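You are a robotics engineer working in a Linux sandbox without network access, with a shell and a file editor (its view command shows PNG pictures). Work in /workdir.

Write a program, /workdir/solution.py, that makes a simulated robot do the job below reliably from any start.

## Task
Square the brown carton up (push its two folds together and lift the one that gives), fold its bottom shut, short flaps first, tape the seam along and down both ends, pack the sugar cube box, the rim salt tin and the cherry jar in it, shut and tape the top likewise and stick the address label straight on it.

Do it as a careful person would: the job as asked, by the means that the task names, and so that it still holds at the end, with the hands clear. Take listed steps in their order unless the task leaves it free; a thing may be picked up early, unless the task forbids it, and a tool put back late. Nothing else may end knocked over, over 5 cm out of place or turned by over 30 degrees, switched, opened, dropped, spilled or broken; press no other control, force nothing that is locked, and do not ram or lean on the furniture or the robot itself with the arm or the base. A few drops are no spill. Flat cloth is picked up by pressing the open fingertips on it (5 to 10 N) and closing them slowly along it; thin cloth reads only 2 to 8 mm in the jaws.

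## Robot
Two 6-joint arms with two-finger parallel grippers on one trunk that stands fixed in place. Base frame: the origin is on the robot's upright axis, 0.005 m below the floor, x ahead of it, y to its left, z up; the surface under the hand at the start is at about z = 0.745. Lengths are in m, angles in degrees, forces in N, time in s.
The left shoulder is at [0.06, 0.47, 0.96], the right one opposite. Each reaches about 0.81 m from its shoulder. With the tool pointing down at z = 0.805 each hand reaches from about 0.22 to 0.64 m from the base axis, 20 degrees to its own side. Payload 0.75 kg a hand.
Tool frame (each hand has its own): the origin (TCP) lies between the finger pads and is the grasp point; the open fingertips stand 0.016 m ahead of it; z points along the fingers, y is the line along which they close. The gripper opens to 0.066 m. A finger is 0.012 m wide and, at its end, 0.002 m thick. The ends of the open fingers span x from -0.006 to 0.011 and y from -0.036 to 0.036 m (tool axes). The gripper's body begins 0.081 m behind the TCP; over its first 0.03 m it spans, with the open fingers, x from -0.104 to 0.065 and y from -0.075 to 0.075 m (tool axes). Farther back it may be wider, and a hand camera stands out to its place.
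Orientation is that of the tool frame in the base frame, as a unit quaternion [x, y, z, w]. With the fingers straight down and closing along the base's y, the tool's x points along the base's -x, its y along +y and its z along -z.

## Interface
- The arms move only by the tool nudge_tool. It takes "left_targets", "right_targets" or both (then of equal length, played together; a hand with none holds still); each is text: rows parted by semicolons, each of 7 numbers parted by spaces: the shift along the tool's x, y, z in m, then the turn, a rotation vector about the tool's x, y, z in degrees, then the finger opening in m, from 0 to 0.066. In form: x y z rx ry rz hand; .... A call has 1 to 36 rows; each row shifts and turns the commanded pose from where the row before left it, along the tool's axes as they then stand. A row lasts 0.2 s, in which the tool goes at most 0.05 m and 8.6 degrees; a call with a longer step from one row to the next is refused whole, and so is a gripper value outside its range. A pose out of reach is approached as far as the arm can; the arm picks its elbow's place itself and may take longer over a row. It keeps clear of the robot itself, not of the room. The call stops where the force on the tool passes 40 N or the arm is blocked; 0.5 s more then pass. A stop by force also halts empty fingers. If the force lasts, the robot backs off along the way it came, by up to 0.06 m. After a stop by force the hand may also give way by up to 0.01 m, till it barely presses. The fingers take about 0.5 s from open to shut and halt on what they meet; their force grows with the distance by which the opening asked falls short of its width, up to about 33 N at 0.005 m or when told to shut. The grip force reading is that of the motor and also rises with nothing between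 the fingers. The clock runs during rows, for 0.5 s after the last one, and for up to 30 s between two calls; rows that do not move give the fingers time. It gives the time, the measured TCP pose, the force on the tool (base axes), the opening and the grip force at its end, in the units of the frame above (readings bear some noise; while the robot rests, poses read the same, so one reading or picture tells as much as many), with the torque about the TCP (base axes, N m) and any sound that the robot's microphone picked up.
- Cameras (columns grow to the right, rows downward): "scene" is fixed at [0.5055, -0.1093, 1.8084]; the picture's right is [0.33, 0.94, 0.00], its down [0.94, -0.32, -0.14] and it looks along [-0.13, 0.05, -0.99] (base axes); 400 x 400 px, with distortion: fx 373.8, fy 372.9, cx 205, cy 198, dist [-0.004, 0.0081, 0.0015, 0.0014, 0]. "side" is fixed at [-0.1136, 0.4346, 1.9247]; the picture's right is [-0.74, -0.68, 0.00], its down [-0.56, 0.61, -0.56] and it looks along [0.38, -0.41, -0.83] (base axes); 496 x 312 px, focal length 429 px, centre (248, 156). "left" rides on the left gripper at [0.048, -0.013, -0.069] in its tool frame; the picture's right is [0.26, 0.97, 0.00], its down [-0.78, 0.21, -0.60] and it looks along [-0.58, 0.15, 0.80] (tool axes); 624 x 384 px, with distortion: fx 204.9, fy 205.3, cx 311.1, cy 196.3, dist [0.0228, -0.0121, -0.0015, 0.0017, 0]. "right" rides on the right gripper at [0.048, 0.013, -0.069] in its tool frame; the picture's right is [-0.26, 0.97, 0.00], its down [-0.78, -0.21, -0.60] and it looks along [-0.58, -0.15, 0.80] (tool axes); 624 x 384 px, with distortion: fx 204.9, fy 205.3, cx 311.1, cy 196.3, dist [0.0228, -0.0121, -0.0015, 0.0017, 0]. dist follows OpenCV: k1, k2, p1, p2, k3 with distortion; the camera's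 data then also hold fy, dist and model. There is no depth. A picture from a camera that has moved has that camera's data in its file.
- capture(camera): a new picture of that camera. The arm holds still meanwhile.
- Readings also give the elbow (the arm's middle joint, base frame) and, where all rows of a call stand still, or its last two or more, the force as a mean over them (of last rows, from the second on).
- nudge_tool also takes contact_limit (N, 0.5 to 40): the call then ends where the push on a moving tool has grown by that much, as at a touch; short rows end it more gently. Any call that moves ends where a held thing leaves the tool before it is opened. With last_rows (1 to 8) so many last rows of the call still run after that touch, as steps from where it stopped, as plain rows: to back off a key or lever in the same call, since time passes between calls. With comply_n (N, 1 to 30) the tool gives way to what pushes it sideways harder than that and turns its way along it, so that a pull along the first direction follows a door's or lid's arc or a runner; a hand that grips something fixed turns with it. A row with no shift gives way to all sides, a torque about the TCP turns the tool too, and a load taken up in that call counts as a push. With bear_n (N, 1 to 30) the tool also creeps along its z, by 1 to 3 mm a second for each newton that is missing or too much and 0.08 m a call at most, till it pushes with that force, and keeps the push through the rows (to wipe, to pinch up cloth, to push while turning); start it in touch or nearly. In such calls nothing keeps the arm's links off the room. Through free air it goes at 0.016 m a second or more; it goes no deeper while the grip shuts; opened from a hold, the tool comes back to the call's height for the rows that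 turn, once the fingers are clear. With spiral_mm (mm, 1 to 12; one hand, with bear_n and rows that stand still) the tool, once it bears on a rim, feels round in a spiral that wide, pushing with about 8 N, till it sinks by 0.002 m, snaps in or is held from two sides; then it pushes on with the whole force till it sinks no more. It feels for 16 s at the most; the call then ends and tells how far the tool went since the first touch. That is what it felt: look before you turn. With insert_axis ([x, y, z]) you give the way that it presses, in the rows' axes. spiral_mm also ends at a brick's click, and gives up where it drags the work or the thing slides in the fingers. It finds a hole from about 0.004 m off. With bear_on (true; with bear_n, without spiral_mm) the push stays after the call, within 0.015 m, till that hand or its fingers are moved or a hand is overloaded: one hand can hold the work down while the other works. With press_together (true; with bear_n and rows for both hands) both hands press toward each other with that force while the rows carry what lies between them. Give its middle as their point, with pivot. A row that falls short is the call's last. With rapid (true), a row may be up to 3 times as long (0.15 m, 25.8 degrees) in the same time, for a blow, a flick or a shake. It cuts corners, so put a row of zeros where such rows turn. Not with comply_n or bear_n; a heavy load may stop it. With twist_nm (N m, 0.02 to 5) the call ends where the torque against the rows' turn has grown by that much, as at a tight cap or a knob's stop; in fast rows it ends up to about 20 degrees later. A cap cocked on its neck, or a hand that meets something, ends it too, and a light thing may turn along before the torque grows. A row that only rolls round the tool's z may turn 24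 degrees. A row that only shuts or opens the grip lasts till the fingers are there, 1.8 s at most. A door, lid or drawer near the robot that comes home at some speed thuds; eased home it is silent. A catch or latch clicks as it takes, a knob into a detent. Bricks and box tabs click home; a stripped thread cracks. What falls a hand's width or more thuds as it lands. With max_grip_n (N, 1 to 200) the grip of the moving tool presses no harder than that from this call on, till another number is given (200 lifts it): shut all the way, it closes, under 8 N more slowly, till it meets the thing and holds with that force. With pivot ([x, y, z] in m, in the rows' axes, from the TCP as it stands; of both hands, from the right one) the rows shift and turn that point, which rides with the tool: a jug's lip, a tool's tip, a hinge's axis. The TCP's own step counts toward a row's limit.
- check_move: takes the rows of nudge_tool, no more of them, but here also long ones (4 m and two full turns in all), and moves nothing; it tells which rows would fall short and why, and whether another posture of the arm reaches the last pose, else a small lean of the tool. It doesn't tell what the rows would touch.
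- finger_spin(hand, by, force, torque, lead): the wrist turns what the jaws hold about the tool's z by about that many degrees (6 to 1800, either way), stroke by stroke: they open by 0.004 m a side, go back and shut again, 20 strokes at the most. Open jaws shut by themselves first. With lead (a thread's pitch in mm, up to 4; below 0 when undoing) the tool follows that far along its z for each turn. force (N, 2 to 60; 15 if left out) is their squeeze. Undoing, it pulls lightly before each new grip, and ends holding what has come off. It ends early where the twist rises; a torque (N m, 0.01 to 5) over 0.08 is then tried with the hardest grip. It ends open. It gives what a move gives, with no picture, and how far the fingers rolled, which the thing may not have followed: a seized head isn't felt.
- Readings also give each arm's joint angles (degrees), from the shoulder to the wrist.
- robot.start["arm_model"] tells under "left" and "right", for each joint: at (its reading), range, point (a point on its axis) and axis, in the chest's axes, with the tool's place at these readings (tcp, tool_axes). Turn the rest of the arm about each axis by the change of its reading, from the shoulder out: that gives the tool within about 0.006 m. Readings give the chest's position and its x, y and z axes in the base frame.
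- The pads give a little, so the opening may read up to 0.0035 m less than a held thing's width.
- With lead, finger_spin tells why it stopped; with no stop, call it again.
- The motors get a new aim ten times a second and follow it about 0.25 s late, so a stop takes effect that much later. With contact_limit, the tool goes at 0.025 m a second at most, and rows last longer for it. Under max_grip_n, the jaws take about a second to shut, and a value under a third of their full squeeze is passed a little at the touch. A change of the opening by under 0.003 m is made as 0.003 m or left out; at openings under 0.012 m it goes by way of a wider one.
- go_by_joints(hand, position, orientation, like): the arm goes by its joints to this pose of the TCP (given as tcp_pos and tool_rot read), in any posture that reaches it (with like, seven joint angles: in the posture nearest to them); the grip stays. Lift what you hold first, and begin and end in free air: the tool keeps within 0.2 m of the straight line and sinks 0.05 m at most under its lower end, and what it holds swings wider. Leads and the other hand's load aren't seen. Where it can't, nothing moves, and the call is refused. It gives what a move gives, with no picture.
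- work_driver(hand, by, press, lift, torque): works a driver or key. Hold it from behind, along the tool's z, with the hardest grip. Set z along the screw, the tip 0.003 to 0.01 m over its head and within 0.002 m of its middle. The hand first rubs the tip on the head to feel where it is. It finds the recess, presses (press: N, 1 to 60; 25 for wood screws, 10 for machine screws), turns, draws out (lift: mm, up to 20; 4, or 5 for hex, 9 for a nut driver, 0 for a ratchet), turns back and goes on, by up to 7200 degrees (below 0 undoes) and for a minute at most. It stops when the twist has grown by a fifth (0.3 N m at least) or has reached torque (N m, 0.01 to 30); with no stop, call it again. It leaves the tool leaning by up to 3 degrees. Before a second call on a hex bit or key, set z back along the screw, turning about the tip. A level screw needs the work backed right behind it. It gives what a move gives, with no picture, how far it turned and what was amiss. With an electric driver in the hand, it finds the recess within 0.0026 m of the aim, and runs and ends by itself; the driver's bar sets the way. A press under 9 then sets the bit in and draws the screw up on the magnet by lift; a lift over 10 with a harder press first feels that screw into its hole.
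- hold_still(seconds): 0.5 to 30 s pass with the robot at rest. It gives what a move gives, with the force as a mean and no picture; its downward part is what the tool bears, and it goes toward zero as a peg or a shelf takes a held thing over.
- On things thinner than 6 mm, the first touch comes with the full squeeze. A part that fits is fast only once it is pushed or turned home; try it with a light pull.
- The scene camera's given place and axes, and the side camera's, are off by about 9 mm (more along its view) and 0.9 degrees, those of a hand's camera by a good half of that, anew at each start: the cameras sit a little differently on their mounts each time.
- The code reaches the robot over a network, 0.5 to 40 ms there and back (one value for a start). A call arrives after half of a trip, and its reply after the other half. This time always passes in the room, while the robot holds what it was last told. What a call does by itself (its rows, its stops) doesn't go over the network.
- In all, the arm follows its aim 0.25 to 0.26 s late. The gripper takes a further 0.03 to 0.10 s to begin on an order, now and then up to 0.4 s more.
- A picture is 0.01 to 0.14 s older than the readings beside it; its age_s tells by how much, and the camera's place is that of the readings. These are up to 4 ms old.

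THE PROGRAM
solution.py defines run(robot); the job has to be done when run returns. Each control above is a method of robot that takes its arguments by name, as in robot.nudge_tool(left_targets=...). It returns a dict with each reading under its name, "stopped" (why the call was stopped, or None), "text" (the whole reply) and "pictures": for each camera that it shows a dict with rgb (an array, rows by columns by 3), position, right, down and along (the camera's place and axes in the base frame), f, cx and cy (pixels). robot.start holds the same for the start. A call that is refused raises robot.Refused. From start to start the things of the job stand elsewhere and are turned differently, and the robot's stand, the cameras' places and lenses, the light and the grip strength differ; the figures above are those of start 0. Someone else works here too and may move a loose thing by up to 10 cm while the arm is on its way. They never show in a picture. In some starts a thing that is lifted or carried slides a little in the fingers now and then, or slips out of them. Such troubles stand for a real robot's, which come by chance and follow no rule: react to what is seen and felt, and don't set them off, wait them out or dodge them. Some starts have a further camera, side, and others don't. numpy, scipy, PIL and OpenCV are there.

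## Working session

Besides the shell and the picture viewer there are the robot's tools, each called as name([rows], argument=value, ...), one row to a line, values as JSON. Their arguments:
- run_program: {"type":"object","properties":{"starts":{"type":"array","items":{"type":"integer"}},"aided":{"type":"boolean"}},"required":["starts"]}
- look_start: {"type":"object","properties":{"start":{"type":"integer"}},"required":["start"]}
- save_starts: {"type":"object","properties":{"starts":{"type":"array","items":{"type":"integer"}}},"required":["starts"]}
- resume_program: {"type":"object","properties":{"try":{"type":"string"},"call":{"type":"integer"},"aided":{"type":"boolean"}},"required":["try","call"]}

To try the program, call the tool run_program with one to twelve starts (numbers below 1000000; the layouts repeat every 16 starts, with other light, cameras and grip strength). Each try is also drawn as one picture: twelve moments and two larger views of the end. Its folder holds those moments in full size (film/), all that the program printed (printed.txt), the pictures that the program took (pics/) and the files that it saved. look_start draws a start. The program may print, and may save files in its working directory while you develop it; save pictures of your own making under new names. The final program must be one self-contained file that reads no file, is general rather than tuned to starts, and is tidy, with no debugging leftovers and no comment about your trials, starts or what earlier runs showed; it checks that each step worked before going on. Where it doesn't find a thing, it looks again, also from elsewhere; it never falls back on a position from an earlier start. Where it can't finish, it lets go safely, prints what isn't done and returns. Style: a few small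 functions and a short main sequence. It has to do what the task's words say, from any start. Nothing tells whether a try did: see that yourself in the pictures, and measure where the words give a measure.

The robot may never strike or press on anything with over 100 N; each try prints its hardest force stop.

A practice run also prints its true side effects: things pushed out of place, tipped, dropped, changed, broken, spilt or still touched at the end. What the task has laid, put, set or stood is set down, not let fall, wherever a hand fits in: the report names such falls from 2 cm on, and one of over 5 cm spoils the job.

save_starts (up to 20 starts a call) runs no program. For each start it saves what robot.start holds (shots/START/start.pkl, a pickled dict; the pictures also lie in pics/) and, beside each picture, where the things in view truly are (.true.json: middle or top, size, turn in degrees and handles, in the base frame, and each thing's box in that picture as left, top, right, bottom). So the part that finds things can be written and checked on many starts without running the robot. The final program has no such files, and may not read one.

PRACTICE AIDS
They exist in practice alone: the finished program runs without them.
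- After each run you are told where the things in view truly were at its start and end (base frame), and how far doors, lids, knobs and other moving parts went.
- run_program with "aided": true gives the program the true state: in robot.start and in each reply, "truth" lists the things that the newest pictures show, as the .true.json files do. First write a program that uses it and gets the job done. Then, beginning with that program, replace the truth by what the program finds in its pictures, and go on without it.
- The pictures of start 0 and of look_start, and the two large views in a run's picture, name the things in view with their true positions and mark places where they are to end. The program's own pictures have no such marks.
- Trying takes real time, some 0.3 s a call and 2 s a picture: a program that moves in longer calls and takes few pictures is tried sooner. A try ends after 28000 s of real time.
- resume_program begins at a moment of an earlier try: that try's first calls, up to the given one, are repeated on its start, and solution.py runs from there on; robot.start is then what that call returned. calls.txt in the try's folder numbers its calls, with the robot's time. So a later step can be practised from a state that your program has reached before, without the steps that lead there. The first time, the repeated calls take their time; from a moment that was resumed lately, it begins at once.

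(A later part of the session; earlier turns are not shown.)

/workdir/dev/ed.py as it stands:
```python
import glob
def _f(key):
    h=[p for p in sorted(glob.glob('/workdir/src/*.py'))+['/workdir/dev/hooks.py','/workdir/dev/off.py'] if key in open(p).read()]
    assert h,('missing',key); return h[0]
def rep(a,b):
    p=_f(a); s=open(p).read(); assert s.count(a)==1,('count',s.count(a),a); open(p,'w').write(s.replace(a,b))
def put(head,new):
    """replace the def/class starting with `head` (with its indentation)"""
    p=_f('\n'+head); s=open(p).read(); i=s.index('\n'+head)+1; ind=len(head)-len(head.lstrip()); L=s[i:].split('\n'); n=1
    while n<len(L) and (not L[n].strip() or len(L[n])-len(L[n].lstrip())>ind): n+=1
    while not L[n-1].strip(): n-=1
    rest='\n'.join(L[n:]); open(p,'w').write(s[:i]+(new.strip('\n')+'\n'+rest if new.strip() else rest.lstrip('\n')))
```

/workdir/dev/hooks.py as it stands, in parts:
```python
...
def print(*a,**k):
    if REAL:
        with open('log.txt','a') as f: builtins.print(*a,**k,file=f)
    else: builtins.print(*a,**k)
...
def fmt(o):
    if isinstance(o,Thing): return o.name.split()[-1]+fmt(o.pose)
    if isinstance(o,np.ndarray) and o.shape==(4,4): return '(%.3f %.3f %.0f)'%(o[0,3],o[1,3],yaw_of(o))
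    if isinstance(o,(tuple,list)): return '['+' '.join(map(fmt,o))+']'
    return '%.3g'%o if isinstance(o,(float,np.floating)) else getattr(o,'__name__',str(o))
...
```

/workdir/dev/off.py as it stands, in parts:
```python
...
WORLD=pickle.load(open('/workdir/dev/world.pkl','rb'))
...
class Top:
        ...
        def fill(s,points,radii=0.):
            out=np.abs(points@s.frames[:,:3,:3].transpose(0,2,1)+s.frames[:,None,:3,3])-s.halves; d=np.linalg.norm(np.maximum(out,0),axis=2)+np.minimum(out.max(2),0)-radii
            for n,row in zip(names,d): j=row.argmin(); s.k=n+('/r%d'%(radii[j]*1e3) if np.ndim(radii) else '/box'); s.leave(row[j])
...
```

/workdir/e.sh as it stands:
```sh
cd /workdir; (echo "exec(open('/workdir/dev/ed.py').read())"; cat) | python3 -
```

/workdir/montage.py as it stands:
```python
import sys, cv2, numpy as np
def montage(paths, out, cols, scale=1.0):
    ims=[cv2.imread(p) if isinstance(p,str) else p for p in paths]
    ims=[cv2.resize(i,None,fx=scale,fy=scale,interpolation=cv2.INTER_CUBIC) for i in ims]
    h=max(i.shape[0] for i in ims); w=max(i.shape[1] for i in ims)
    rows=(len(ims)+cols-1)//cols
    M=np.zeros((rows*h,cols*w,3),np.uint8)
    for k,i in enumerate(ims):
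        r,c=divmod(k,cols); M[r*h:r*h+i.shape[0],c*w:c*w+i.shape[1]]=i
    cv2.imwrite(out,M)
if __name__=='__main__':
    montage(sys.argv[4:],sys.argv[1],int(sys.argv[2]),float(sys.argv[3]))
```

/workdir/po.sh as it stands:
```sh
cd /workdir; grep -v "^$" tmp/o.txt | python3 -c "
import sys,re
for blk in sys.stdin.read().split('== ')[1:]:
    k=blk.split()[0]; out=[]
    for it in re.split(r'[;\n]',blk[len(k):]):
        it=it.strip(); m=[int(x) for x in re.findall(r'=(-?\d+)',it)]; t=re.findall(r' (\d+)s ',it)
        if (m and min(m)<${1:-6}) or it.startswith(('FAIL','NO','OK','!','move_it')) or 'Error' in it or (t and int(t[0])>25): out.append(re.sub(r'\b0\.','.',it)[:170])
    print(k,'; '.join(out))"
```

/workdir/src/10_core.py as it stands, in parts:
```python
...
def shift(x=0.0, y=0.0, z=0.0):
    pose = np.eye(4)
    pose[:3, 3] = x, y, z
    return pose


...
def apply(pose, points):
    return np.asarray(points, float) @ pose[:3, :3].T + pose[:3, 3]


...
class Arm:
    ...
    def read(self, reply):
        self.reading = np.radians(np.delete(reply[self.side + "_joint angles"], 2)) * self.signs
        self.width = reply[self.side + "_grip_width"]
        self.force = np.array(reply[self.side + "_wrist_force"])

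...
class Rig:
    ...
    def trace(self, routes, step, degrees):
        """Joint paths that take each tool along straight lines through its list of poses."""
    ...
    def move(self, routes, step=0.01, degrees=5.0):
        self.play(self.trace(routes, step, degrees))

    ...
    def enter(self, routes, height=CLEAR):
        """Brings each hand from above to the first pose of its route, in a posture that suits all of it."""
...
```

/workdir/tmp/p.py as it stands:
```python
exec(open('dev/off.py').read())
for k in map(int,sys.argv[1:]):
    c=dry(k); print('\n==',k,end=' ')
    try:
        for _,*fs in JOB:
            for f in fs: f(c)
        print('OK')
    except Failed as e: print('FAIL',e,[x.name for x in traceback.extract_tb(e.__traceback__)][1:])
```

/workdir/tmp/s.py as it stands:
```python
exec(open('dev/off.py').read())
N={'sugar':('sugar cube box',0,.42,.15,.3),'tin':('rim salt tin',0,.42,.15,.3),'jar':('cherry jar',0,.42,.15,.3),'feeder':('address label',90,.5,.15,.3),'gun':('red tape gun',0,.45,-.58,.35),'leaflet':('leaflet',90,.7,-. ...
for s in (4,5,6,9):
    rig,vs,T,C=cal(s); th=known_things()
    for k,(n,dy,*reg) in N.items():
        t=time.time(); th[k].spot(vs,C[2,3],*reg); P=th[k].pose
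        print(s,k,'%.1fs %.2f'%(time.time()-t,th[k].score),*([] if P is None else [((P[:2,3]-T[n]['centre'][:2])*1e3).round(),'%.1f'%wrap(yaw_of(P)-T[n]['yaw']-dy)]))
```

```bash
cd /workdir && cat dev/hooks.py dev/off.py
```

```text
# ================= DEV HOOKS
import pickle, os, sys, traceback, time, builtins
np.set_printoptions(precision=3, suppress=True, linewidth=220)
REAL='/runs/' in os.getcwd()
def print(*a,**k):
    if REAL:
        with open('log.txt','a') as f: builtins.print(*a,**k,file=f)
    else: builtins.print(*a,**k)
class Spy:
    def __init__(s, robot): s.r=robot; s.start=robot.start; s.Refused=robot.Refused; s.n=0; s.H=[]; s.T={}; s.seen(robot.start); s.t=0
    def seen(s,o):
        for t in o.get('truth') or []: s.T[t['name']]=dict(t,n=s.n)
    def __getattr__(s,name):
        f=getattr(s.r,name)
        def call(**kw):
            try: o=f(**kw)
            except s.Refused as e: s.refused=getattr(s.__dict__,'refused',0)+1; raise
            s.n+=1; s.seen(o); s.H+=['%d:'%s.n+l[7:11] for l in o['text'].split('\n') if l.startswith('heard')]; s.t=o.get('time_s',s.t)
            ex=[l for l in o['text'].split('\n') if not l.startswith(('left_','right_','chest','time_s','taken','left joints','right joints','stops so','stopped in','heard: rip','heard: snap'))]
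            if ex or o['stopped']: print('  #%d'%s.n,name,o['stopped'],' | '.join(ex)[:260])
            return o
        return call
def fmt(o):
    if isinstance(o,Thing): return o.name.split()[-1]+fmt(o.pose)
    if isinstance(o,np.ndarray) and o.shape==(4,4): return '(%.3f %.3f %.0f)'%(o[0,3],o[1,3],yaw_of(o))
    if isinstance(o,(tuple,list)): return '['+' '.join(map(fmt,o))+']'
    return '%.3g'%o if isinstance(o,(float,np.floating)) else getattr(o,'__name__',str(o))
def show(rig,*arms,tag=''):
    for a in arms: print('#%d %s %s at'%(rig.robot.n,tag,a.side[0]),a.pose[:3,3],'err',((a.pose-a.aim)[:3,3]*1e3).round(1),'w %.4f'%a.width)
_possible=possible
def possible(cell,motion,options,things,least):
    t=time.time(); o=_possible(cell,motion,options,things,least)
    if o: r=Rehearsal(cell,things,-1); motion(r,*o)
    print(' ?%s %.0fs'%(motion.__name__,time.time()-t),*([fmt(o).replace('carton',''),why(cell,motion,o,things) if 'why' in globals() else 'room %.0f'%(r.room*1e3)] if o else ['no']),end=';'); return o
_choose=choose
def choose(cell,motion,options,things):
    t=time.time(); o=_choose(cell,motion,options,things); r=Rehearsal(cell,things,-1); motion(r,*o)
    print(' plan %s %.0fs room %.0f'%(motion.__name__,time.time()-t,r.room*1e3),fmt(o)); return o
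def true_frame(T,age=99999,now=0):
    g=lambda n:(lambda t:t if t and now-t['n']<age else None)(T.get('brown carton '+n if n else 'brown carton'))
    th=[g(n)['now'] for n in('left wall','right wall') if g(n)]+[180-g(n)['now'] for n in ['back wall'] if g(n)]; th=np.radians(th[0]) if th else np.pi/2
    w=np.array([np.cos(th),np.sin(th),0]); n=np.array([np.sin(th),-np.cos(th),0])
    M={'front':(-.085*w-.002*Y,-Y,.0555),'back':(.085*w+.002*Y,Y,.0555),'left':(-.12*X-.002*n,-n,.0515),'right':(.12*X+.002*n,n,.0515)}; a=[];b=[]
    for k,(p,o,h) in M.items():
        t=g('' if k=='front' else k+' wall')
        if t: a.append(p); b.append(t['centre'])
        for e,s in(('bottom',1),('top',-1)):
            t=g('%s %s flap'%(k,e))
            if t: a.append(p+s*h*Z); b.append(t['pivot'])
    if len(a)<3: return None,0,''
    a,b=np.array(a),np.array(b); R_=Rotation.align_vectors(b-b.mean(0),a-a.mean(0))[0].as_matrix(); K=shift(*(b.mean(0)-R_@a.mean(0))); K[:3,:3]=R_
    fl=' | '.join(' '.join('%d'%g('%s %s flap'%(k,e))['now'] if g('%s %s flap'%(k,e)) else '?' for k in('left','right','front','back')) for e in('bottom','top'))
    return K,np.degrees(th),fl
def report(cell,tag,age=4):
    r=cell.robot; K,th,fl=true_frame(r.T,age,r.n); c=cell.carton; txt=''
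    if K is not None:
        if isinstance(c,Carton):
            E=inverse(c.pose)@K; d=E[:3,3]-c.stance[:3,3]; txt='err %s yaw %.1f roll %.0f tilt %.1f'%((d*1e3).round(),yaw_of(E),np.degrees(np.arctan2(E[2,1],E[2,2])),np.degrees(E[2,0]))
        else:
            t=r.T['brown carton']; txt='err %s yaw %.1f'%(((apply(inverse(c.pose),t['centre'])-[0,0,.002])*1e3).round(),t['yaw']+90-yaw_of(c.pose))
        txt+=' th %.0f fl %s'%(th,fl)
    print('#%d'%r.n,tag,txt,*r.H); r.H=[]
def fingers(cell,tag,*arms):
    if not(REAL and isinstance(cell,Cell)): return
    r=cell.robot; r.capture(camera='side' if 'side' in CAMS else 'scene'); K,th,fl=true_frame(r.T,1,r.n)
    if K is None: return print(tag,'unseen')
    E=inverse(cell.carton.pose)@K
    print('#%d'%r.n,tag,'roll %.0f th %.0f'%(np.degrees(np.arctan2(E[2,1],E[2,2])),th),*['%s%s f%.0f'%(a.side[0],(apply(inverse(K)@a.pose,[(0,s*a.width/2,.016) for s in ((-1,1) if a.width>.005 else [0])])*1e3).round().ravel(),np.linalg.norm(a.force)) for a in arms],'lag %.0f'%(1e3*sum(abs((a.aim-a.pose)[:3,3]@K[:3,0]) for a in arms)))
def truth_locate(cell,*shapes,**k):
    if not REAL: cell.carton=shapes[0]; return shapes[0]
    r=cell.robot; r.capture(camera='side' if 'side' in CAMS else 'scene'); K,th,fl=true_frame(r.T,1,r.n); c=min(shapes,key=lambda s:abs(abs(K[2,2])-abs(s.stance[2,2])))
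    c.pose=place(*K[:2,3],c.pose[2,3],yaw_of(K)); cell.carton=c; report(cell,'TL',1); return c
def peek(cell,tag='',*arms):
    if REAL and isinstance(cell,Cell):
        cell.robot.capture(camera='side' if 'side' in CAMS else 'scene'); report(cell,'  '+tag+' '+' '.join(a.side[0]+str((((inverse(cell.carton.pose)@a.pose)-(inverse(cell.carton.pose)@a.aim))[:3,3]*1e3).round()) for a in arms),1)
_play=Rig.play
def play(s,paths,**o):
    def tr():
        if REAL:
            with open('trace.txt','a') as f: builtins.print(s.robot.n,[x.name for x in traceback.extract_stack() if x.name not in('play','tr','move','<module>')][-1][:12],*['%s%s e%s f%s w%.1f'%(a.side[0],(a.pose[:3,3]*1e3).round().astype(int),((a.pose-a.aim)[:3,3]*1e3).round(1),a.force.round().astype(int),a.width*1e3) for a in s.arms if a in paths or np.abs(a.pose-a.aim)[:3,3].max()>.004],file=f)
            with open('joints.pkl','ab') as f: pickle.dump([(s.robot.n,a.side,a.goal,a.reading,a.drift,a.force,a.offset,a.load[0],a.push) for a in paths],f)
    try: _play(s,paths,**o)
    finally: tr()
Rig.play=play
_touch=Cell.touch_table
def touch_table(s,a): z=a.shoulder[2]; _touch(s,a); print('  touch %s %.1f'%(a.side[0],(z-a.shoulder[2])*1e3),end='')
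Cell.touch_table=touch_table
CAMS=[]; HITS=[]
_fit=fit_carton
def fit_carton(v,c): o=_fit(v,c); HITS.append(int(o[2])); return o
_locate=Cell.locate
def locate(cell,*shapes,**k):
    HITS.clear(); was=shapes[0].pose
    try: return _locate(cell,*shapes,**k)
    finally: save(cell,'loc%d'%cell.robot.n,0); report(cell,'LOC %s moved %s skew %.0f hits %s'%(fmt(cell.carton.pose),fmt(inverse(was)@cell.carton.pose),getattr(cell.carton,'skew',0),HITS))
Cell.locate=locate
_shows=Cell.shows
def shows(s,m): o=_shows(s,m); print('  shows %.2f'%search.score); return o
Cell.shows=shows
_search=search
def search(*a): o=_search(*a); search.score=o[1]; return o
_spot=Thing.spot
TRUE={'flat carton':('brown carton',90),'label feeder':('address label',90),'tape gun':('red tape gun',0),'leaflet':('leaflet',90)}
def spot(s,views,near,reach):
    ok=_spot(s,views,near,reach); n,dy=TRUE.get(s.name,(s.name,0)); t=SPY[0].T.get(n) if SPY else None
    print('  spot',s.name.split()[-1],'%.2f'%search.score,fmt(s.pose) if ok else 'NO',*([((s.pose[:2,3]-t['centre'][:2])*1e3).round(),'%.0f'%wrap(yaw_of(s.pose)-t['yaw']-dy) if len(s.yaws)>1 else ''] if t and ok else []),end=';' if reach>.21 else '\n'); return ok
Thing.spot=spot; SPY=[]
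_look=Camera.look
def look(s,robot):
    rgb=robot.capture(camera=s.name)['pictures'][s.name]['rgb']; v=View(s,rgb)
    if REAL:
        with open('views.pkl','ab') as f: pickle.dump((robot.n,s.name,v.reading,v.pose,cv2.imencode('.png',rgb)[1]),f)
    return v
Camera.look=look
class _P(pickle.Pickler):
    def persistent_id(s,o): return o.__name__ if isinstance(o,type) and o in (Cell,Arm,Camera,Thing,Carton) else 'robot' if isinstance(o,(Spy,View)) else None
class _U(pickle.Unpickler):
    def persistent_load(s,n): return globals().get(n)
def save(cell,name,say=1):
    if REAL: _P(open(name+'.pkl','wb')).dump((cell.robot.n,list(CAMS),cell))
    if REAL and say: print('SAVED',name,'@',cell.robot.n,'t %.0f real %.0f'%(cell.robot.t,time.time()-T0))
def load(path,robot=None):
    n,cams,cell=_U(open('/workdir/runs/'+path+'.pkl','rb')).load(); CAMS[:]=cams; cell.robot=robot
    if robot: robot.n=n
    c=cell.carton; cell.views=[]
    if isinstance(c,Carton): cell.carton=Carton(c.pose,c.roll,*c.ends); cell.carton.skew=c.skew
    fresh={t.name:t for t in known_things().values()}
    for t in cell.besides():
        if t.name in fresh: t.marks,t.boxes,t.yaws=fresh[t.name].marks,fresh[t.name].boxes,fresh[t.name].yaws
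    return cell
T0=time.time()
def steps(robot,path,*todo):
    cell=begin(robot,path)
    try:
        for f in todo: f(cell); save(cell,'%s%d'%(f.__name__.strip('<>'),cell.robot.n))
    except Failed as e: print('FAILED',e,[f.name for f in traceback.extract_tb(e.__traceback__)][1:]); peek(cell); save(cell,'fail')
def begin(robot,path=None):
    spy=Spy(robot); SPY[:]=[spy]
    if path: return load(path,spy)
    CAMS[:]=list(robot.start['pictures']); return Cell(spy)
def probe(cell,tag,a):
    if not REAL: return False
    I=inverse(cell.carton.pose); e=I[:3,:3]@(a.pose-a.aim)[:3,3]
    peek(cell,'%s F%s rot%s'%(tag,(I[:3,:3]@a.force).round(),np.degrees(rotvec(I@a.pose@inverse(I@a.aim))).round()),a); return np.linalg.norm(e)>.012
def gun_true(cell,tag=''):
    if not(REAL and isinstance(cell,Cell)): return
    r=cell.robot
    for cam in ['side']*('side' in CAMS)+['scene','right']:
        r.capture(camera=cam); t=r.T.get('red tape gun')
        if t and t['n']==r.n: break
    else: return print('gun unseen')
    I=GUN_GRASP@inverse(cell.right.pose); a=apply(I,t['centre']); d=a-apply(I,t['handles'][0])
    S=GUN_GRASP@cell.right.held; print('#%d gun'%r.n,tag,'believed',(apply(S,(0,0,.029))*1e3).round(),'%.1f'%np.degrees(np.arcsin(S[2,0])),'true',(a*1e3).round(),'in %.1f out %.1f w %.1f'%(np.degrees(np.arctan2(d[1],np.hypot(d[0],d[2])))-11.2,np.degrees(np.arctan2(d[2],d[0])),cell.right.width*1e3))
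def good_true(cell,tag,good,pose):
    if not(REAL and isinstance(cell,Cell)): return
    r=cell.robot
    for cam in ['side']*('side' in CAMS)+['right','left','scene']:
        r.capture(camera=cam); t=r.T.get(good.name)
        if t and t['n']==r.n: return print('#%d'%r.n,tag,good.name[-3:],((apply(inverse(pose),t['centre'])-good.boxes[0].mean(0))*1e3).round(),'yaw %.0f'%wrap(t['yaw']-yaw_of(pose)),'w',*['%.1f'%(a.width*1e3) for a in cell.arms],*r.H)
        if not r.T: return
    print(tag,'unseen')
import os; os.environ["OMP_NUM_THREADS"]="1"; os.environ["OPENBLAS_NUM_THREADS"]="1"
import sys,pickle,glob
for f in sorted(glob.glob('/workdir/src/*.py'))+['/workdir/dev/hooks.py']: exec(compile(open(f).read(),f,'exec'))
sys.path.insert(0,'/workdir')
from montage import montage
class _R:
    Refused=KeyError; n=0; T={}; H=[]
    def __init__(s,k=4): s.start=pickle.load(open('/workdir/shots/%d/start.pkl'%k,'rb'))
WORLD=pickle.load(open('/workdir/dev/world.pkl','rb'))
class Dry(Cell):
    def play(s,paths,**o):
        worst=1
        for i in range(max(map(len,paths.values()))):
            B=[]
            for a in s.arms:
                q=paths[a][min(i,len(paths[a])-1)] if a in paths else a.q; P=a.chain(q)[1]
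                B.append(np.r_[a.balls(q),np.c_[np.linspace(P[3],P[2],8)[5:],[.035]*3],np.c_[np.linspace(P[0],P[2],6),[.035]*6]])
            worst=min(worst,(np.linalg.norm(B[0][:,None,:3]-B[1][:,:3],axis=2)-B[0][:,3:]-B[1][:,3]).min())
        if worst<.012: print('!ARMS %s %.0f'%([(x.name,x.lineno) for x in traceback.extract_stack() if x.name not in('play','move','<module>','rise','swing','enter','bear','jaws')][-1],worst*1e3),end='; ')
        for a,p in paths.items(): Dry.land(s,a,p[-1])
    def look(s,*a): return []
    def shows(s,m): return 'not cell.shows' not in traceback.extract_stack()[-2].line
    def land(s,a,q): a.goal=a.reading=q-a.offset
    def jump(s,a,q): s.land(a,q); return True
    def wait(s): pass
    def confirm(s,*a): pass
    def holds(s,*a): pass
    feel=Rehearsal.feel; touch_table=Rehearsal.touch_table
    def locate(s,*shapes,arms=None):
        s.watch(arms or s.arms,apply(shapes[0].pose,.06*Z),0.37); s.carton=shapes[0]; return s.carton
def dry(k):
    c=Dry(_R(k%16)); flat=c.carton; flat.pose=WORLD[k]['flat'].copy()
    for n,t in c.things.items(): t.pose=WORLD[k][n].copy()
    c.table=cv2.convexHull(np.vstack([apply(t.pose,t.points*(.8 if t is flat else 1)) for t in c.besides()])[:,:2].astype(np.float32)); c.gun_home=c.things['gun'].pose
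    return c
def views_of(run,cell,ns=None):
    f=open('/workdir/runs/%s/views.pkl'%run,'rb'); out=[]; cams={c.name:c for c in cell.cameras.values()}
    while True:
        try: n,name,reading,pose,png=pickle.load(f)
        except EOFError: return out
        if ns is None or n in ns:
            rgb=cv2.imdecode(png,1); v=View(cams[name],rgb); v.rgb,v.reading,v.n=rgb,reading,n; v.pose=pose; out.append(v)
def rectify(v,T,xr,yr,res=.001):
    xs=np.arange(*xr,res); ys=np.arange(*yr,res)[::-1]; G=np.stack(np.meshgrid(xs,ys),-1); uv=v.project(apply(T,np.dstack([G,0*G[...,0]]))).astype(np.float32)
    im=cv2.remap(v.rgb[...,::-1].copy(),uv[...,0],uv[...,1],cv2.INTER_CUBIC)
    for x in np.arange(np.ceil(xr[0]/.02),xr[1]/.02):
        for y in np.arange(np.ceil(yr[0]/.02),yr[1]/.02): cv2.drawMarker(im,(int(round((x*.02-xr[0])/res)),int(round((ys[0]-y*.02)/res))),(255,0,0),cv2.MARKER_CROSS,11 if x==y==0 else 3)
    return im
def cropat(v,p,r,size=120,pts=None):
    u=v.project(np.array([p]))[0]; k=r*v.camera.focal[0]/np.linalg.norm(p-v.pose[:3,3])*(1+.5*np.sum(((u-v.camera.centre)/v.camera.focal)**2)); s=size/2/k
    M=np.array([[s,0,size/2-s*u[0]],[0,s,size/2-s*u[1]]]); im=cv2.warpAffine(v.rgb[...,::-1].copy(),M,(size,size),flags=cv2.INTER_CUBIC)
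    if pts is not None:
        for q in v.project(pts): cv2.circle(im,tuple((M@np.r_[q,1]).round().clip(-999,999).astype(int)),1,(255,0,0),-1)
    return im
class Top:
    def __init__(s,k=240,txt=''):
        s.k=k; s.im=np.full((int(k*.95),int(k*1.3),3),255,np.uint8); s.poly(np.array([[0,-.65,0],[.18,-.65,0],[.18,.65,0],[0,.65,0]]),(150,150,150))
        for x in np.arange(0,1,.1):
            for y in np.arange(-.8,.5,.1): cv2.circle(s.im,tuple(s.px(np.array([[x,y]]))[0]),int(abs(y)<.01),(120,120,120),-1)
        for y in (-.47,.47): cv2.circle(s.im,tuple(s.px(np.array([[.06,y]]))[0]),4,(0,0,0),-1)
        cv2.putText(s.im,txt,(2,12),0,.45,(0,0,0)); cv2.rectangle(s.im,(0,0),s.im.shape[1::-1],(0,0,0))
    def px(s,p): return np.c_[(.48-p[:,1])*s.k,(.95-p[:,0])*s.k].round().astype(np.int32)
    def poly(s,p,c): cv2.polylines(s.im,[cv2.convexHull(s.px(p))],True,c,1,cv2.LINE_AA)
    def things(s,th):
        for k,t in th.items():
            for b in t.boxes if t.pose is not None else []: s.poly(apply(t.pose,grid(*b.T)),dict(flat=(30,90,160),sugar=(200,0,200),tin=(0,150,0),jar=(0,170,220),gun=(0,0,220)).get(k,(60,60,60)))
        return s
def why(cell,motion,option,things):
    names=['base']+[t.name.split()[-1] for t in things for b in t.boxes]; worst={}
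    class W(Rehearsal):
        def leave(s,room): s.k=getattr(s,'k','joint'); worst[s.k]=min(worst.get(s.k,1),room); s.k='joint'
        def stand(s,p): s.k='table'; super().stand(p)
        def also(s,m,*a): s.k=m.__name__; super().also(m,*a)
        def fill(s,points,radii=0.):
            out=np.abs(points@s.frames[:,:3,:3].transpose(0,2,1)+s.frames[:,None,:3,3])-s.halves; d=np.linalg.norm(np.maximum(out,0),axis=2)+np.minimum(out.max(2),0)-radii
            for n,row in zip(names,d): j=row.argmin(); s.k=n+('/r%d'%(radii[j]*1e3) if np.ndim(radii) else '/box'); s.leave(row[j])
    try: motion(W(cell,things,-1),*option)
    except Failed as e: worst[str(e)]=-1
    return ' '.join('%s=%d'%(k,v*1e3) for k,v in sorted(worst.items(),key=lambda kv:kv[1]) if v<.011)
def choose(cell,motion,options,things):
    t=time.time(); options,o2=itertools.tee(options)
    try: o=_choose(cell,motion,options,things)
    except Failed: o=next(o2); print('NO',motion.__name__,fmt(o),why(cell,motion,o,things)); raise
    print('%s %.0fs'%(motion.__name__,time.time()-t),fmt(o).replace('carton',''),why(cell,motion,o,things),end='; '); return o

def survey_of(run):
    k=int(run.split('start')[1]); c=Cell(_R(k))
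    if run[:3]=='056':
        ds,T=pickle.load(open('/workdir/runs/%s/views.pkl'%run,'rb')); cams={a and a.side:k for a,k in c.cameras.items()}; vs=[]
        for d in ds: v=View(cams[d['arm']],d['rgb']); v.rgb=d['rgb']; v.reading=d.get('reading'); v.settle(); vs.append(v)
        return c,vs
    vs=views_of(run,c,range(38)); [v.settle() for v in vs]; return c,vs
def dryload(path):
    c=load(path,_R()); c.__class__=Dry; c.look=lambda *a:[]; return c
```

View /workdir/tmp/w.png

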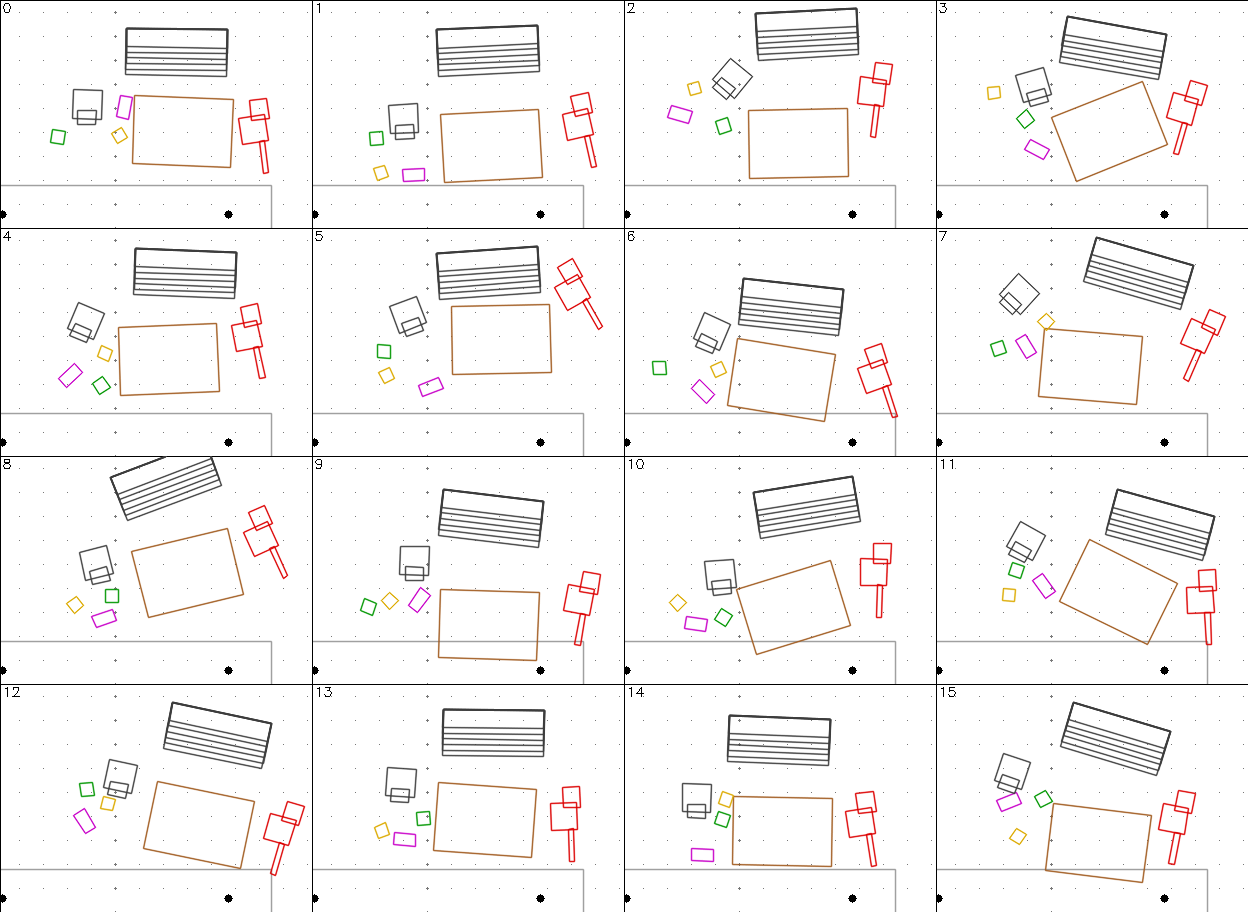

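```bash
cd /workdir && sh po.sh; cat d.sh; python3 - <<E
exec(open('dev/off.py').read())
for k in range(16): print(k,' '.join(n+fmt(p) for n,p in WORLD[k].items()).replace('0.','.'))
E
```

```text
0 NO open_the_carton [(.380 -.180 5) .06] jar/r9=-24 jar/r5=-15 slide_flat=-8 gun/r14=-1 box/box=5 jar/box=8; FAIL there is no room to open the carton ['square_up', 'lay_out', 'make_room', 'choose', 'choose', 'rehearse', 'require']
1 NO move_it_away [(.300 .030 90)] move_good=-24; FAIL there is no room to move it away ['pack_all', 'pack', 'move_away', 'choose', 'choose', 'rehearse', 'require']
2 move_it_away 0s [(.330 .090 90)]; move_it_away 3s [(.360 .030 0)]; crease_short_flaps 0s [(.380 -.180 -72) 110 0] joint=2; NO stick_label [feeder(.606 .046 -40) (.480 -.155 -52) 90] the right arm does not reach=-1000; FAIL there is no room to stick label ['label', 'perform', 'choose', 'choose', 'rehearse', 'require']
3 move_it_away 0s [(.494 -.574 -16)]; move_it_away 0s [(.464 -.604 -16)]; FAIL the right arm does not reach ['tape', 'put_back', 'enter', 'entry']
4 NO move_it_away [(.300 .030 90)] move_good=-29 tin/box=-11; FAIL there is no room to move it away ['pack_all', 'pack', 'move_away', 'choose', 'choose', 'rehearse', 'require']
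5 crease_short_flaps 0s [(.400 -.180 -72) 110 0] joint=0; move_it_away 6s [(.300 .060 90)] move_good=8; move_it_away 0s [(.270 .030 0)]; OK
6 ?open_the_carton 7s [(.360 -.155 -5) .06] slide_flat=4 jar/r15=8; slide_flat 1s [(.332 -.089 -9) (.360 -.155 -5) .009 0 98 0] gun/r14=4 jar/r14=10 jar/r9=10 jar/r5=10; move_it_away 1s [(.362 .147 25)] roll_over=7; move_it_away 0s [(.394 -.581 19)]; move_it_away 1s [(.270 .120 90)] move_good=10; move_it_away 5s [(.330 .030 0)] move_good=4; move_good 0s [1 tin(.330 .030 0) 330 53 (.329 -.075 128) .23] base/r15=4 joint=5; NO shove_gun [gun(.394 -.581 19) (.304 -.581 19) 0] base/box=-9 base/r15=10; FAIL there is no room to shove gun ['return_gun', 'perform', 'choose', 'choose', 'rehearse', 'require']
7 move_it_away 0s [(.468 -.573 -24)]; move_it_away 0s [(.330 .090 90)]; move_it_away 0s [(.270 .030 0)]; move_it_away 4s [(.330 .090 0)]; crease_short_flaps 0s [(.380 -.180 -72) 110 0] joint=2; OK
8 NO crease_short_flaps [(.380 -.255 -72) 110 0] the left arm does not reach=-1000; FAIL there is no room to crease short flaps ['crease', 'perform', 'choose', 'choose', 'rehearse', 'require']
9 move_it_away 0s [(.408 -.632 -10)]; move_it_away 0s [(.300 .030 0)]; work_on_the_carton 9s [(.400 -.180 -52)] base/r15=1 base/r35=10; run_tape 0s [(.400 -.180 -52) 118 0] base/r15=1; NO shove_gun [gun(.408 -.632 -10) (.318 -.632 -10) 0] base/box=-4 base/r15=9; FAIL there is no room to shove gun ['return_gun', 'perform', 'choose', 'choose', 'rehearse', 'require']
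10 move_it_away 0s [(.465 -.625 -1)]; crease_short_flaps 0s [(.400 -.180 -72) 110 0] joint=0; move_it_away 6s [(.300 -.030 90)] move_good=-1; move_good 0s [0 box(.253 .182 -98) 0 62 (.300 -.030 -90) .085] base/r15=-1; move_it_away 1s [(.270 .060 0)]; NO work_on_the_carton [(.380 -.180 -42)] base/r15=-33 base/r35=2 slide=2 base/r13=6; FAIL there is no room to work on the carton ['place_for_taping', 'bring_carton', 'make_room', 'choose', 'choose', 'rehearse', 'require']
11 move_it_away 0s [(.410 -.689 3)]; move_it_away 1s [(.330 .090 90)]; move_it_away 3s [(.360 .030 0)]; move_it_away 2s [(.360 .030 0)]; FAIL the left arm does not reach ['label', 'perform', 'stick_label', 'move', 'trace']
12 FAIL the left arm does not reach ['crease', 'perform', 'crease_short_flaps', 'move', 'trace']
13 ?open_the_carton 35s no; move_it_away 0s [(.392 .049 4)]; move_it_away 0s [(.427 -.577 2)]; move_it_away 2s [(.270 .120 90)] move_good=9; move_it_away 10s [(.360 .060 0)] move_good=2; move_good 0s [1 tin(.360 .060 0) 0 53 (.389 -.050 98) .23] walls/r15=2; move_it_away 4s [(.360 .120 0)]; OK
14 ?open_the_carton 6s [(.400 -.130 15) .06] slide_flat=5 jar/box=8; slide_flat 0s [(.339 -.093 -1) (.400 -.130 15) .009 15 98 0] gun/r14=5 tin/r5=6 tin/r2=8 tin/r9=10; move_it_away 2s [(.524 -.548 9)]; NO move_it_away [(.300 .030 90)] move_good=-13; FAIL there is no room to move it away ['pack_all', 'pack', 'move_away', 'choose', 'choose', 'rehearse', 'require']
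15 crease_short_flaps 0s [(.400 -.180 -72) 110 0] joint=0; move_it_away 0s [(.416 -.479 -11)]; ?work_on_the_carton 9s [(.380 -.130 -92)] roll_over=5; roll_over 0s [(.380 -.130 -92) (.380 -.130 -92) [-.006 -.036] .02] jar/r15=5 gun/r30=10; NO move_it_away [(.300 .030 90)] move_good=-32 carton/box=-11; FAIL there is no room to move it away ['pack_all', 'pack', 'move_away', 'choose', 'choose', 'rehearse', 'require']
# d.sh rN path : dry-run go(cell)
cd /workdir; python3 -c "
exec(open('dev/off.py').read()); exec(open('dev/$1.py').read()); go(dryload('$2')); print('dry ok')" 2>&1 | tail -${3:-4} && sh b.sh $1
0 flat(.407 -.194 -2) sugar(.505 -.037 -11) tin(.382 .242 -99) jar(.388 -.016 -57) feeder(.491 .120 -2) gun(.381 -.587 8) leaflet(.734 -.254 -1)
1 flat(.339 -.181 3) sugar(.223 .058 -87) tin(.376 .214 -84) jar(.233 .195 18) feeder(.431 .098 3) gun(.402 -.641 13) leaflet(.741 -.251 3)
2 flat(.353 -.160 1) sugar(.475 .249 -107) tin(.427 .068 107) jar(.583 .188 15) feeder(.606 .046 -40) gun(.537 -.555 -7) leaflet(.809 -.282 3)
3 flat(.374 -.162 22) sugar(.329 .062 62) tin(.456 .110 39) jar(.566 .241 96) feeder(.573 .068 17) gun(.464 -.544 -16) leaflet(.751 -.254 -10)
4 flat(.401 -.137 2) sugar(.337 .190 132) tin(.296 .061 123) jar(.429 .044 159) feeder(.541 .134 -23) gun(.472 -.561 12) leaflet(.763 -.289 -2)
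5 flat(.485 -.222 1) sugar(.289 -.013 -69) tin(.437 .182 88) jar(.337 .171 -63) feeder(.566 .072 21) gun(.659 -.627 30) leaflet(.766 -.254 4)
6 flat(.332 -.089 -9) sugar(.272 .153 -134) tin(.368 .335 2) jar(.362 .087 25) feeder(.496 .126 -24) gun(.304 -.581 19) leaflet(.622 -.214 -6)
7 flat(.382 -.078 -5) sugar(.458 .107 32) tin(.450 .222 19) jar(.562 .022 -137) feeder(.658 .152 -42) gun(.468 -.603 -24) leaflet(.763 -.361 -16)
8 flat(.444 -.218 14) sugar(.275 .048 111) tin(.368 .016 179) jar(.333 .168 -142) feeder(.481 .074 14) gun(.581 -.626 24) leaflet(.847 -.210 21)
9 flat(.250 -.170 -2) sugar(.351 .035 -36) tin(.323 .247 69) jar(.349 .159 45) feeder(.489 .055 -1) gun(.318 -.632 -10) leaflet(.693 -.264 -7)
10 flat(.295 -.142 17) sugar(.253 .182 -98) tin(.280 .069 -123) jar(.341 .259 -133) feeder(.433 .078 5) gun(.435 -.565 -1) leaflet(.739 -.280 9)
11 flat(.422 -.202 -26) sugar(.411 .032 36) tin(.476 .147 161) jar(.373 .178 -94) feeder(.576 .119 -28) gun(.320 -.629 3) leaflet(.663 -.452 -15)
12 flat(.382 -.264 -12) sugar(.381 .129 -148) tin(.513 .120 7) jar(.453 .032 77) feeder(.540 -.016 -12) gun(.312 -.682 -16) leaflet(.736 -.424 -12)
13 flat(.393 -.155 -4) sugar(.305 .096 -94) tin(.392 .019 4) jar(.341 .190 -159) feeder(.516 .112 -4) gun(.367 -.577 2) leaflet(.747 -.273 -1)
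14 flat(.339 -.093 -1) sugar(.240 .155 -91) tin(.388 .073 -108) jar(.471 .057 162) feeder(.451 .179 -1) gun(.344 -.518 9) leaflet(.716 -.164 -2)
15 flat(.300 -.109 -7) sugar(.459 .177 112) tin(.473 .035 -62) jar(.317 .140 146) feeder(.563 .171 -19) gun(.356 -.509 -11) leaflet(.723 -.265 -17)
```

```bash
cd /workdir && sh e.sh <<'E'
rep("""    def look(s,*a): return []
    def shows""","""    def trace(s,routes,step,degrees):
        P=super().trace(routes,step,degrees)
        for a,p in P.items():
            q=np.degrees([a.q]+p); m=np.abs(q[:,4]).min()
            if m<7 and np.ptp(q[:,3])+50*(q[0,4]*q[-1,4]<0)>40: print('!SING %s %s q4 %d/%d/%d q3 %d/%d'%([(x.name,x.lineno) for x in traceback.extract_stack() if x.name not in('trace','move','<module>','bear','feel')][-1],a.side[0],q[0,4],m,q[-1,4],q[0,3],q[-1,3]),end='; ')
        return P
    def look(s,*a): return []
    def shows""")
rep("""        self.enter({arm: [shift(z=0.22) @ arm.taken, arm.taken]})
        self.move({arm: [shift(z=0.07) @ arm.taken]}, step=0.02)
""","""        self.enter({arm: [shift(z=0.09) @ arm.taken, arm.taken]})
""")
rep("""    rig.fill(apply(end, gun.points))
    right.grip = 0.05""","""    right.grip = 0.05""")
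E
(python3 tmp/p.py 9 3 12 > tmp/o1.txt & python3 tmp/p.py 4 5 11 > tmp/o2.txt; wait; cat tmp/o1.txt tmp/o2.txt > tmp/o.txt; sh po.sh -50 | sed 's/move_it_away [^;]*; //g')
```

```text
9 OK
3 !SING ('take_gun', 60) r q4 21/3/12 q3 12/160; !SING ('take_gun', 65) r q4 12/3/8 q3 160/26; FAIL the right arm does not reach ['tape', 'put_back', 'enter', 'entry']
12 FAIL the left arm does not reach ['crease', 'perform', 'crease_short_flaps', 'move', 'trace', 'trace']
4 NO FAIL there is no room to move it away ['pack_all', 'pack', 'move_away', 'choose', 'choose', 'rehearse', 'require']
5 OK
11 FAIL the left arm does not reach ['label', 'perform', 'stick_label', 'move', 'trace', 'trace']
```

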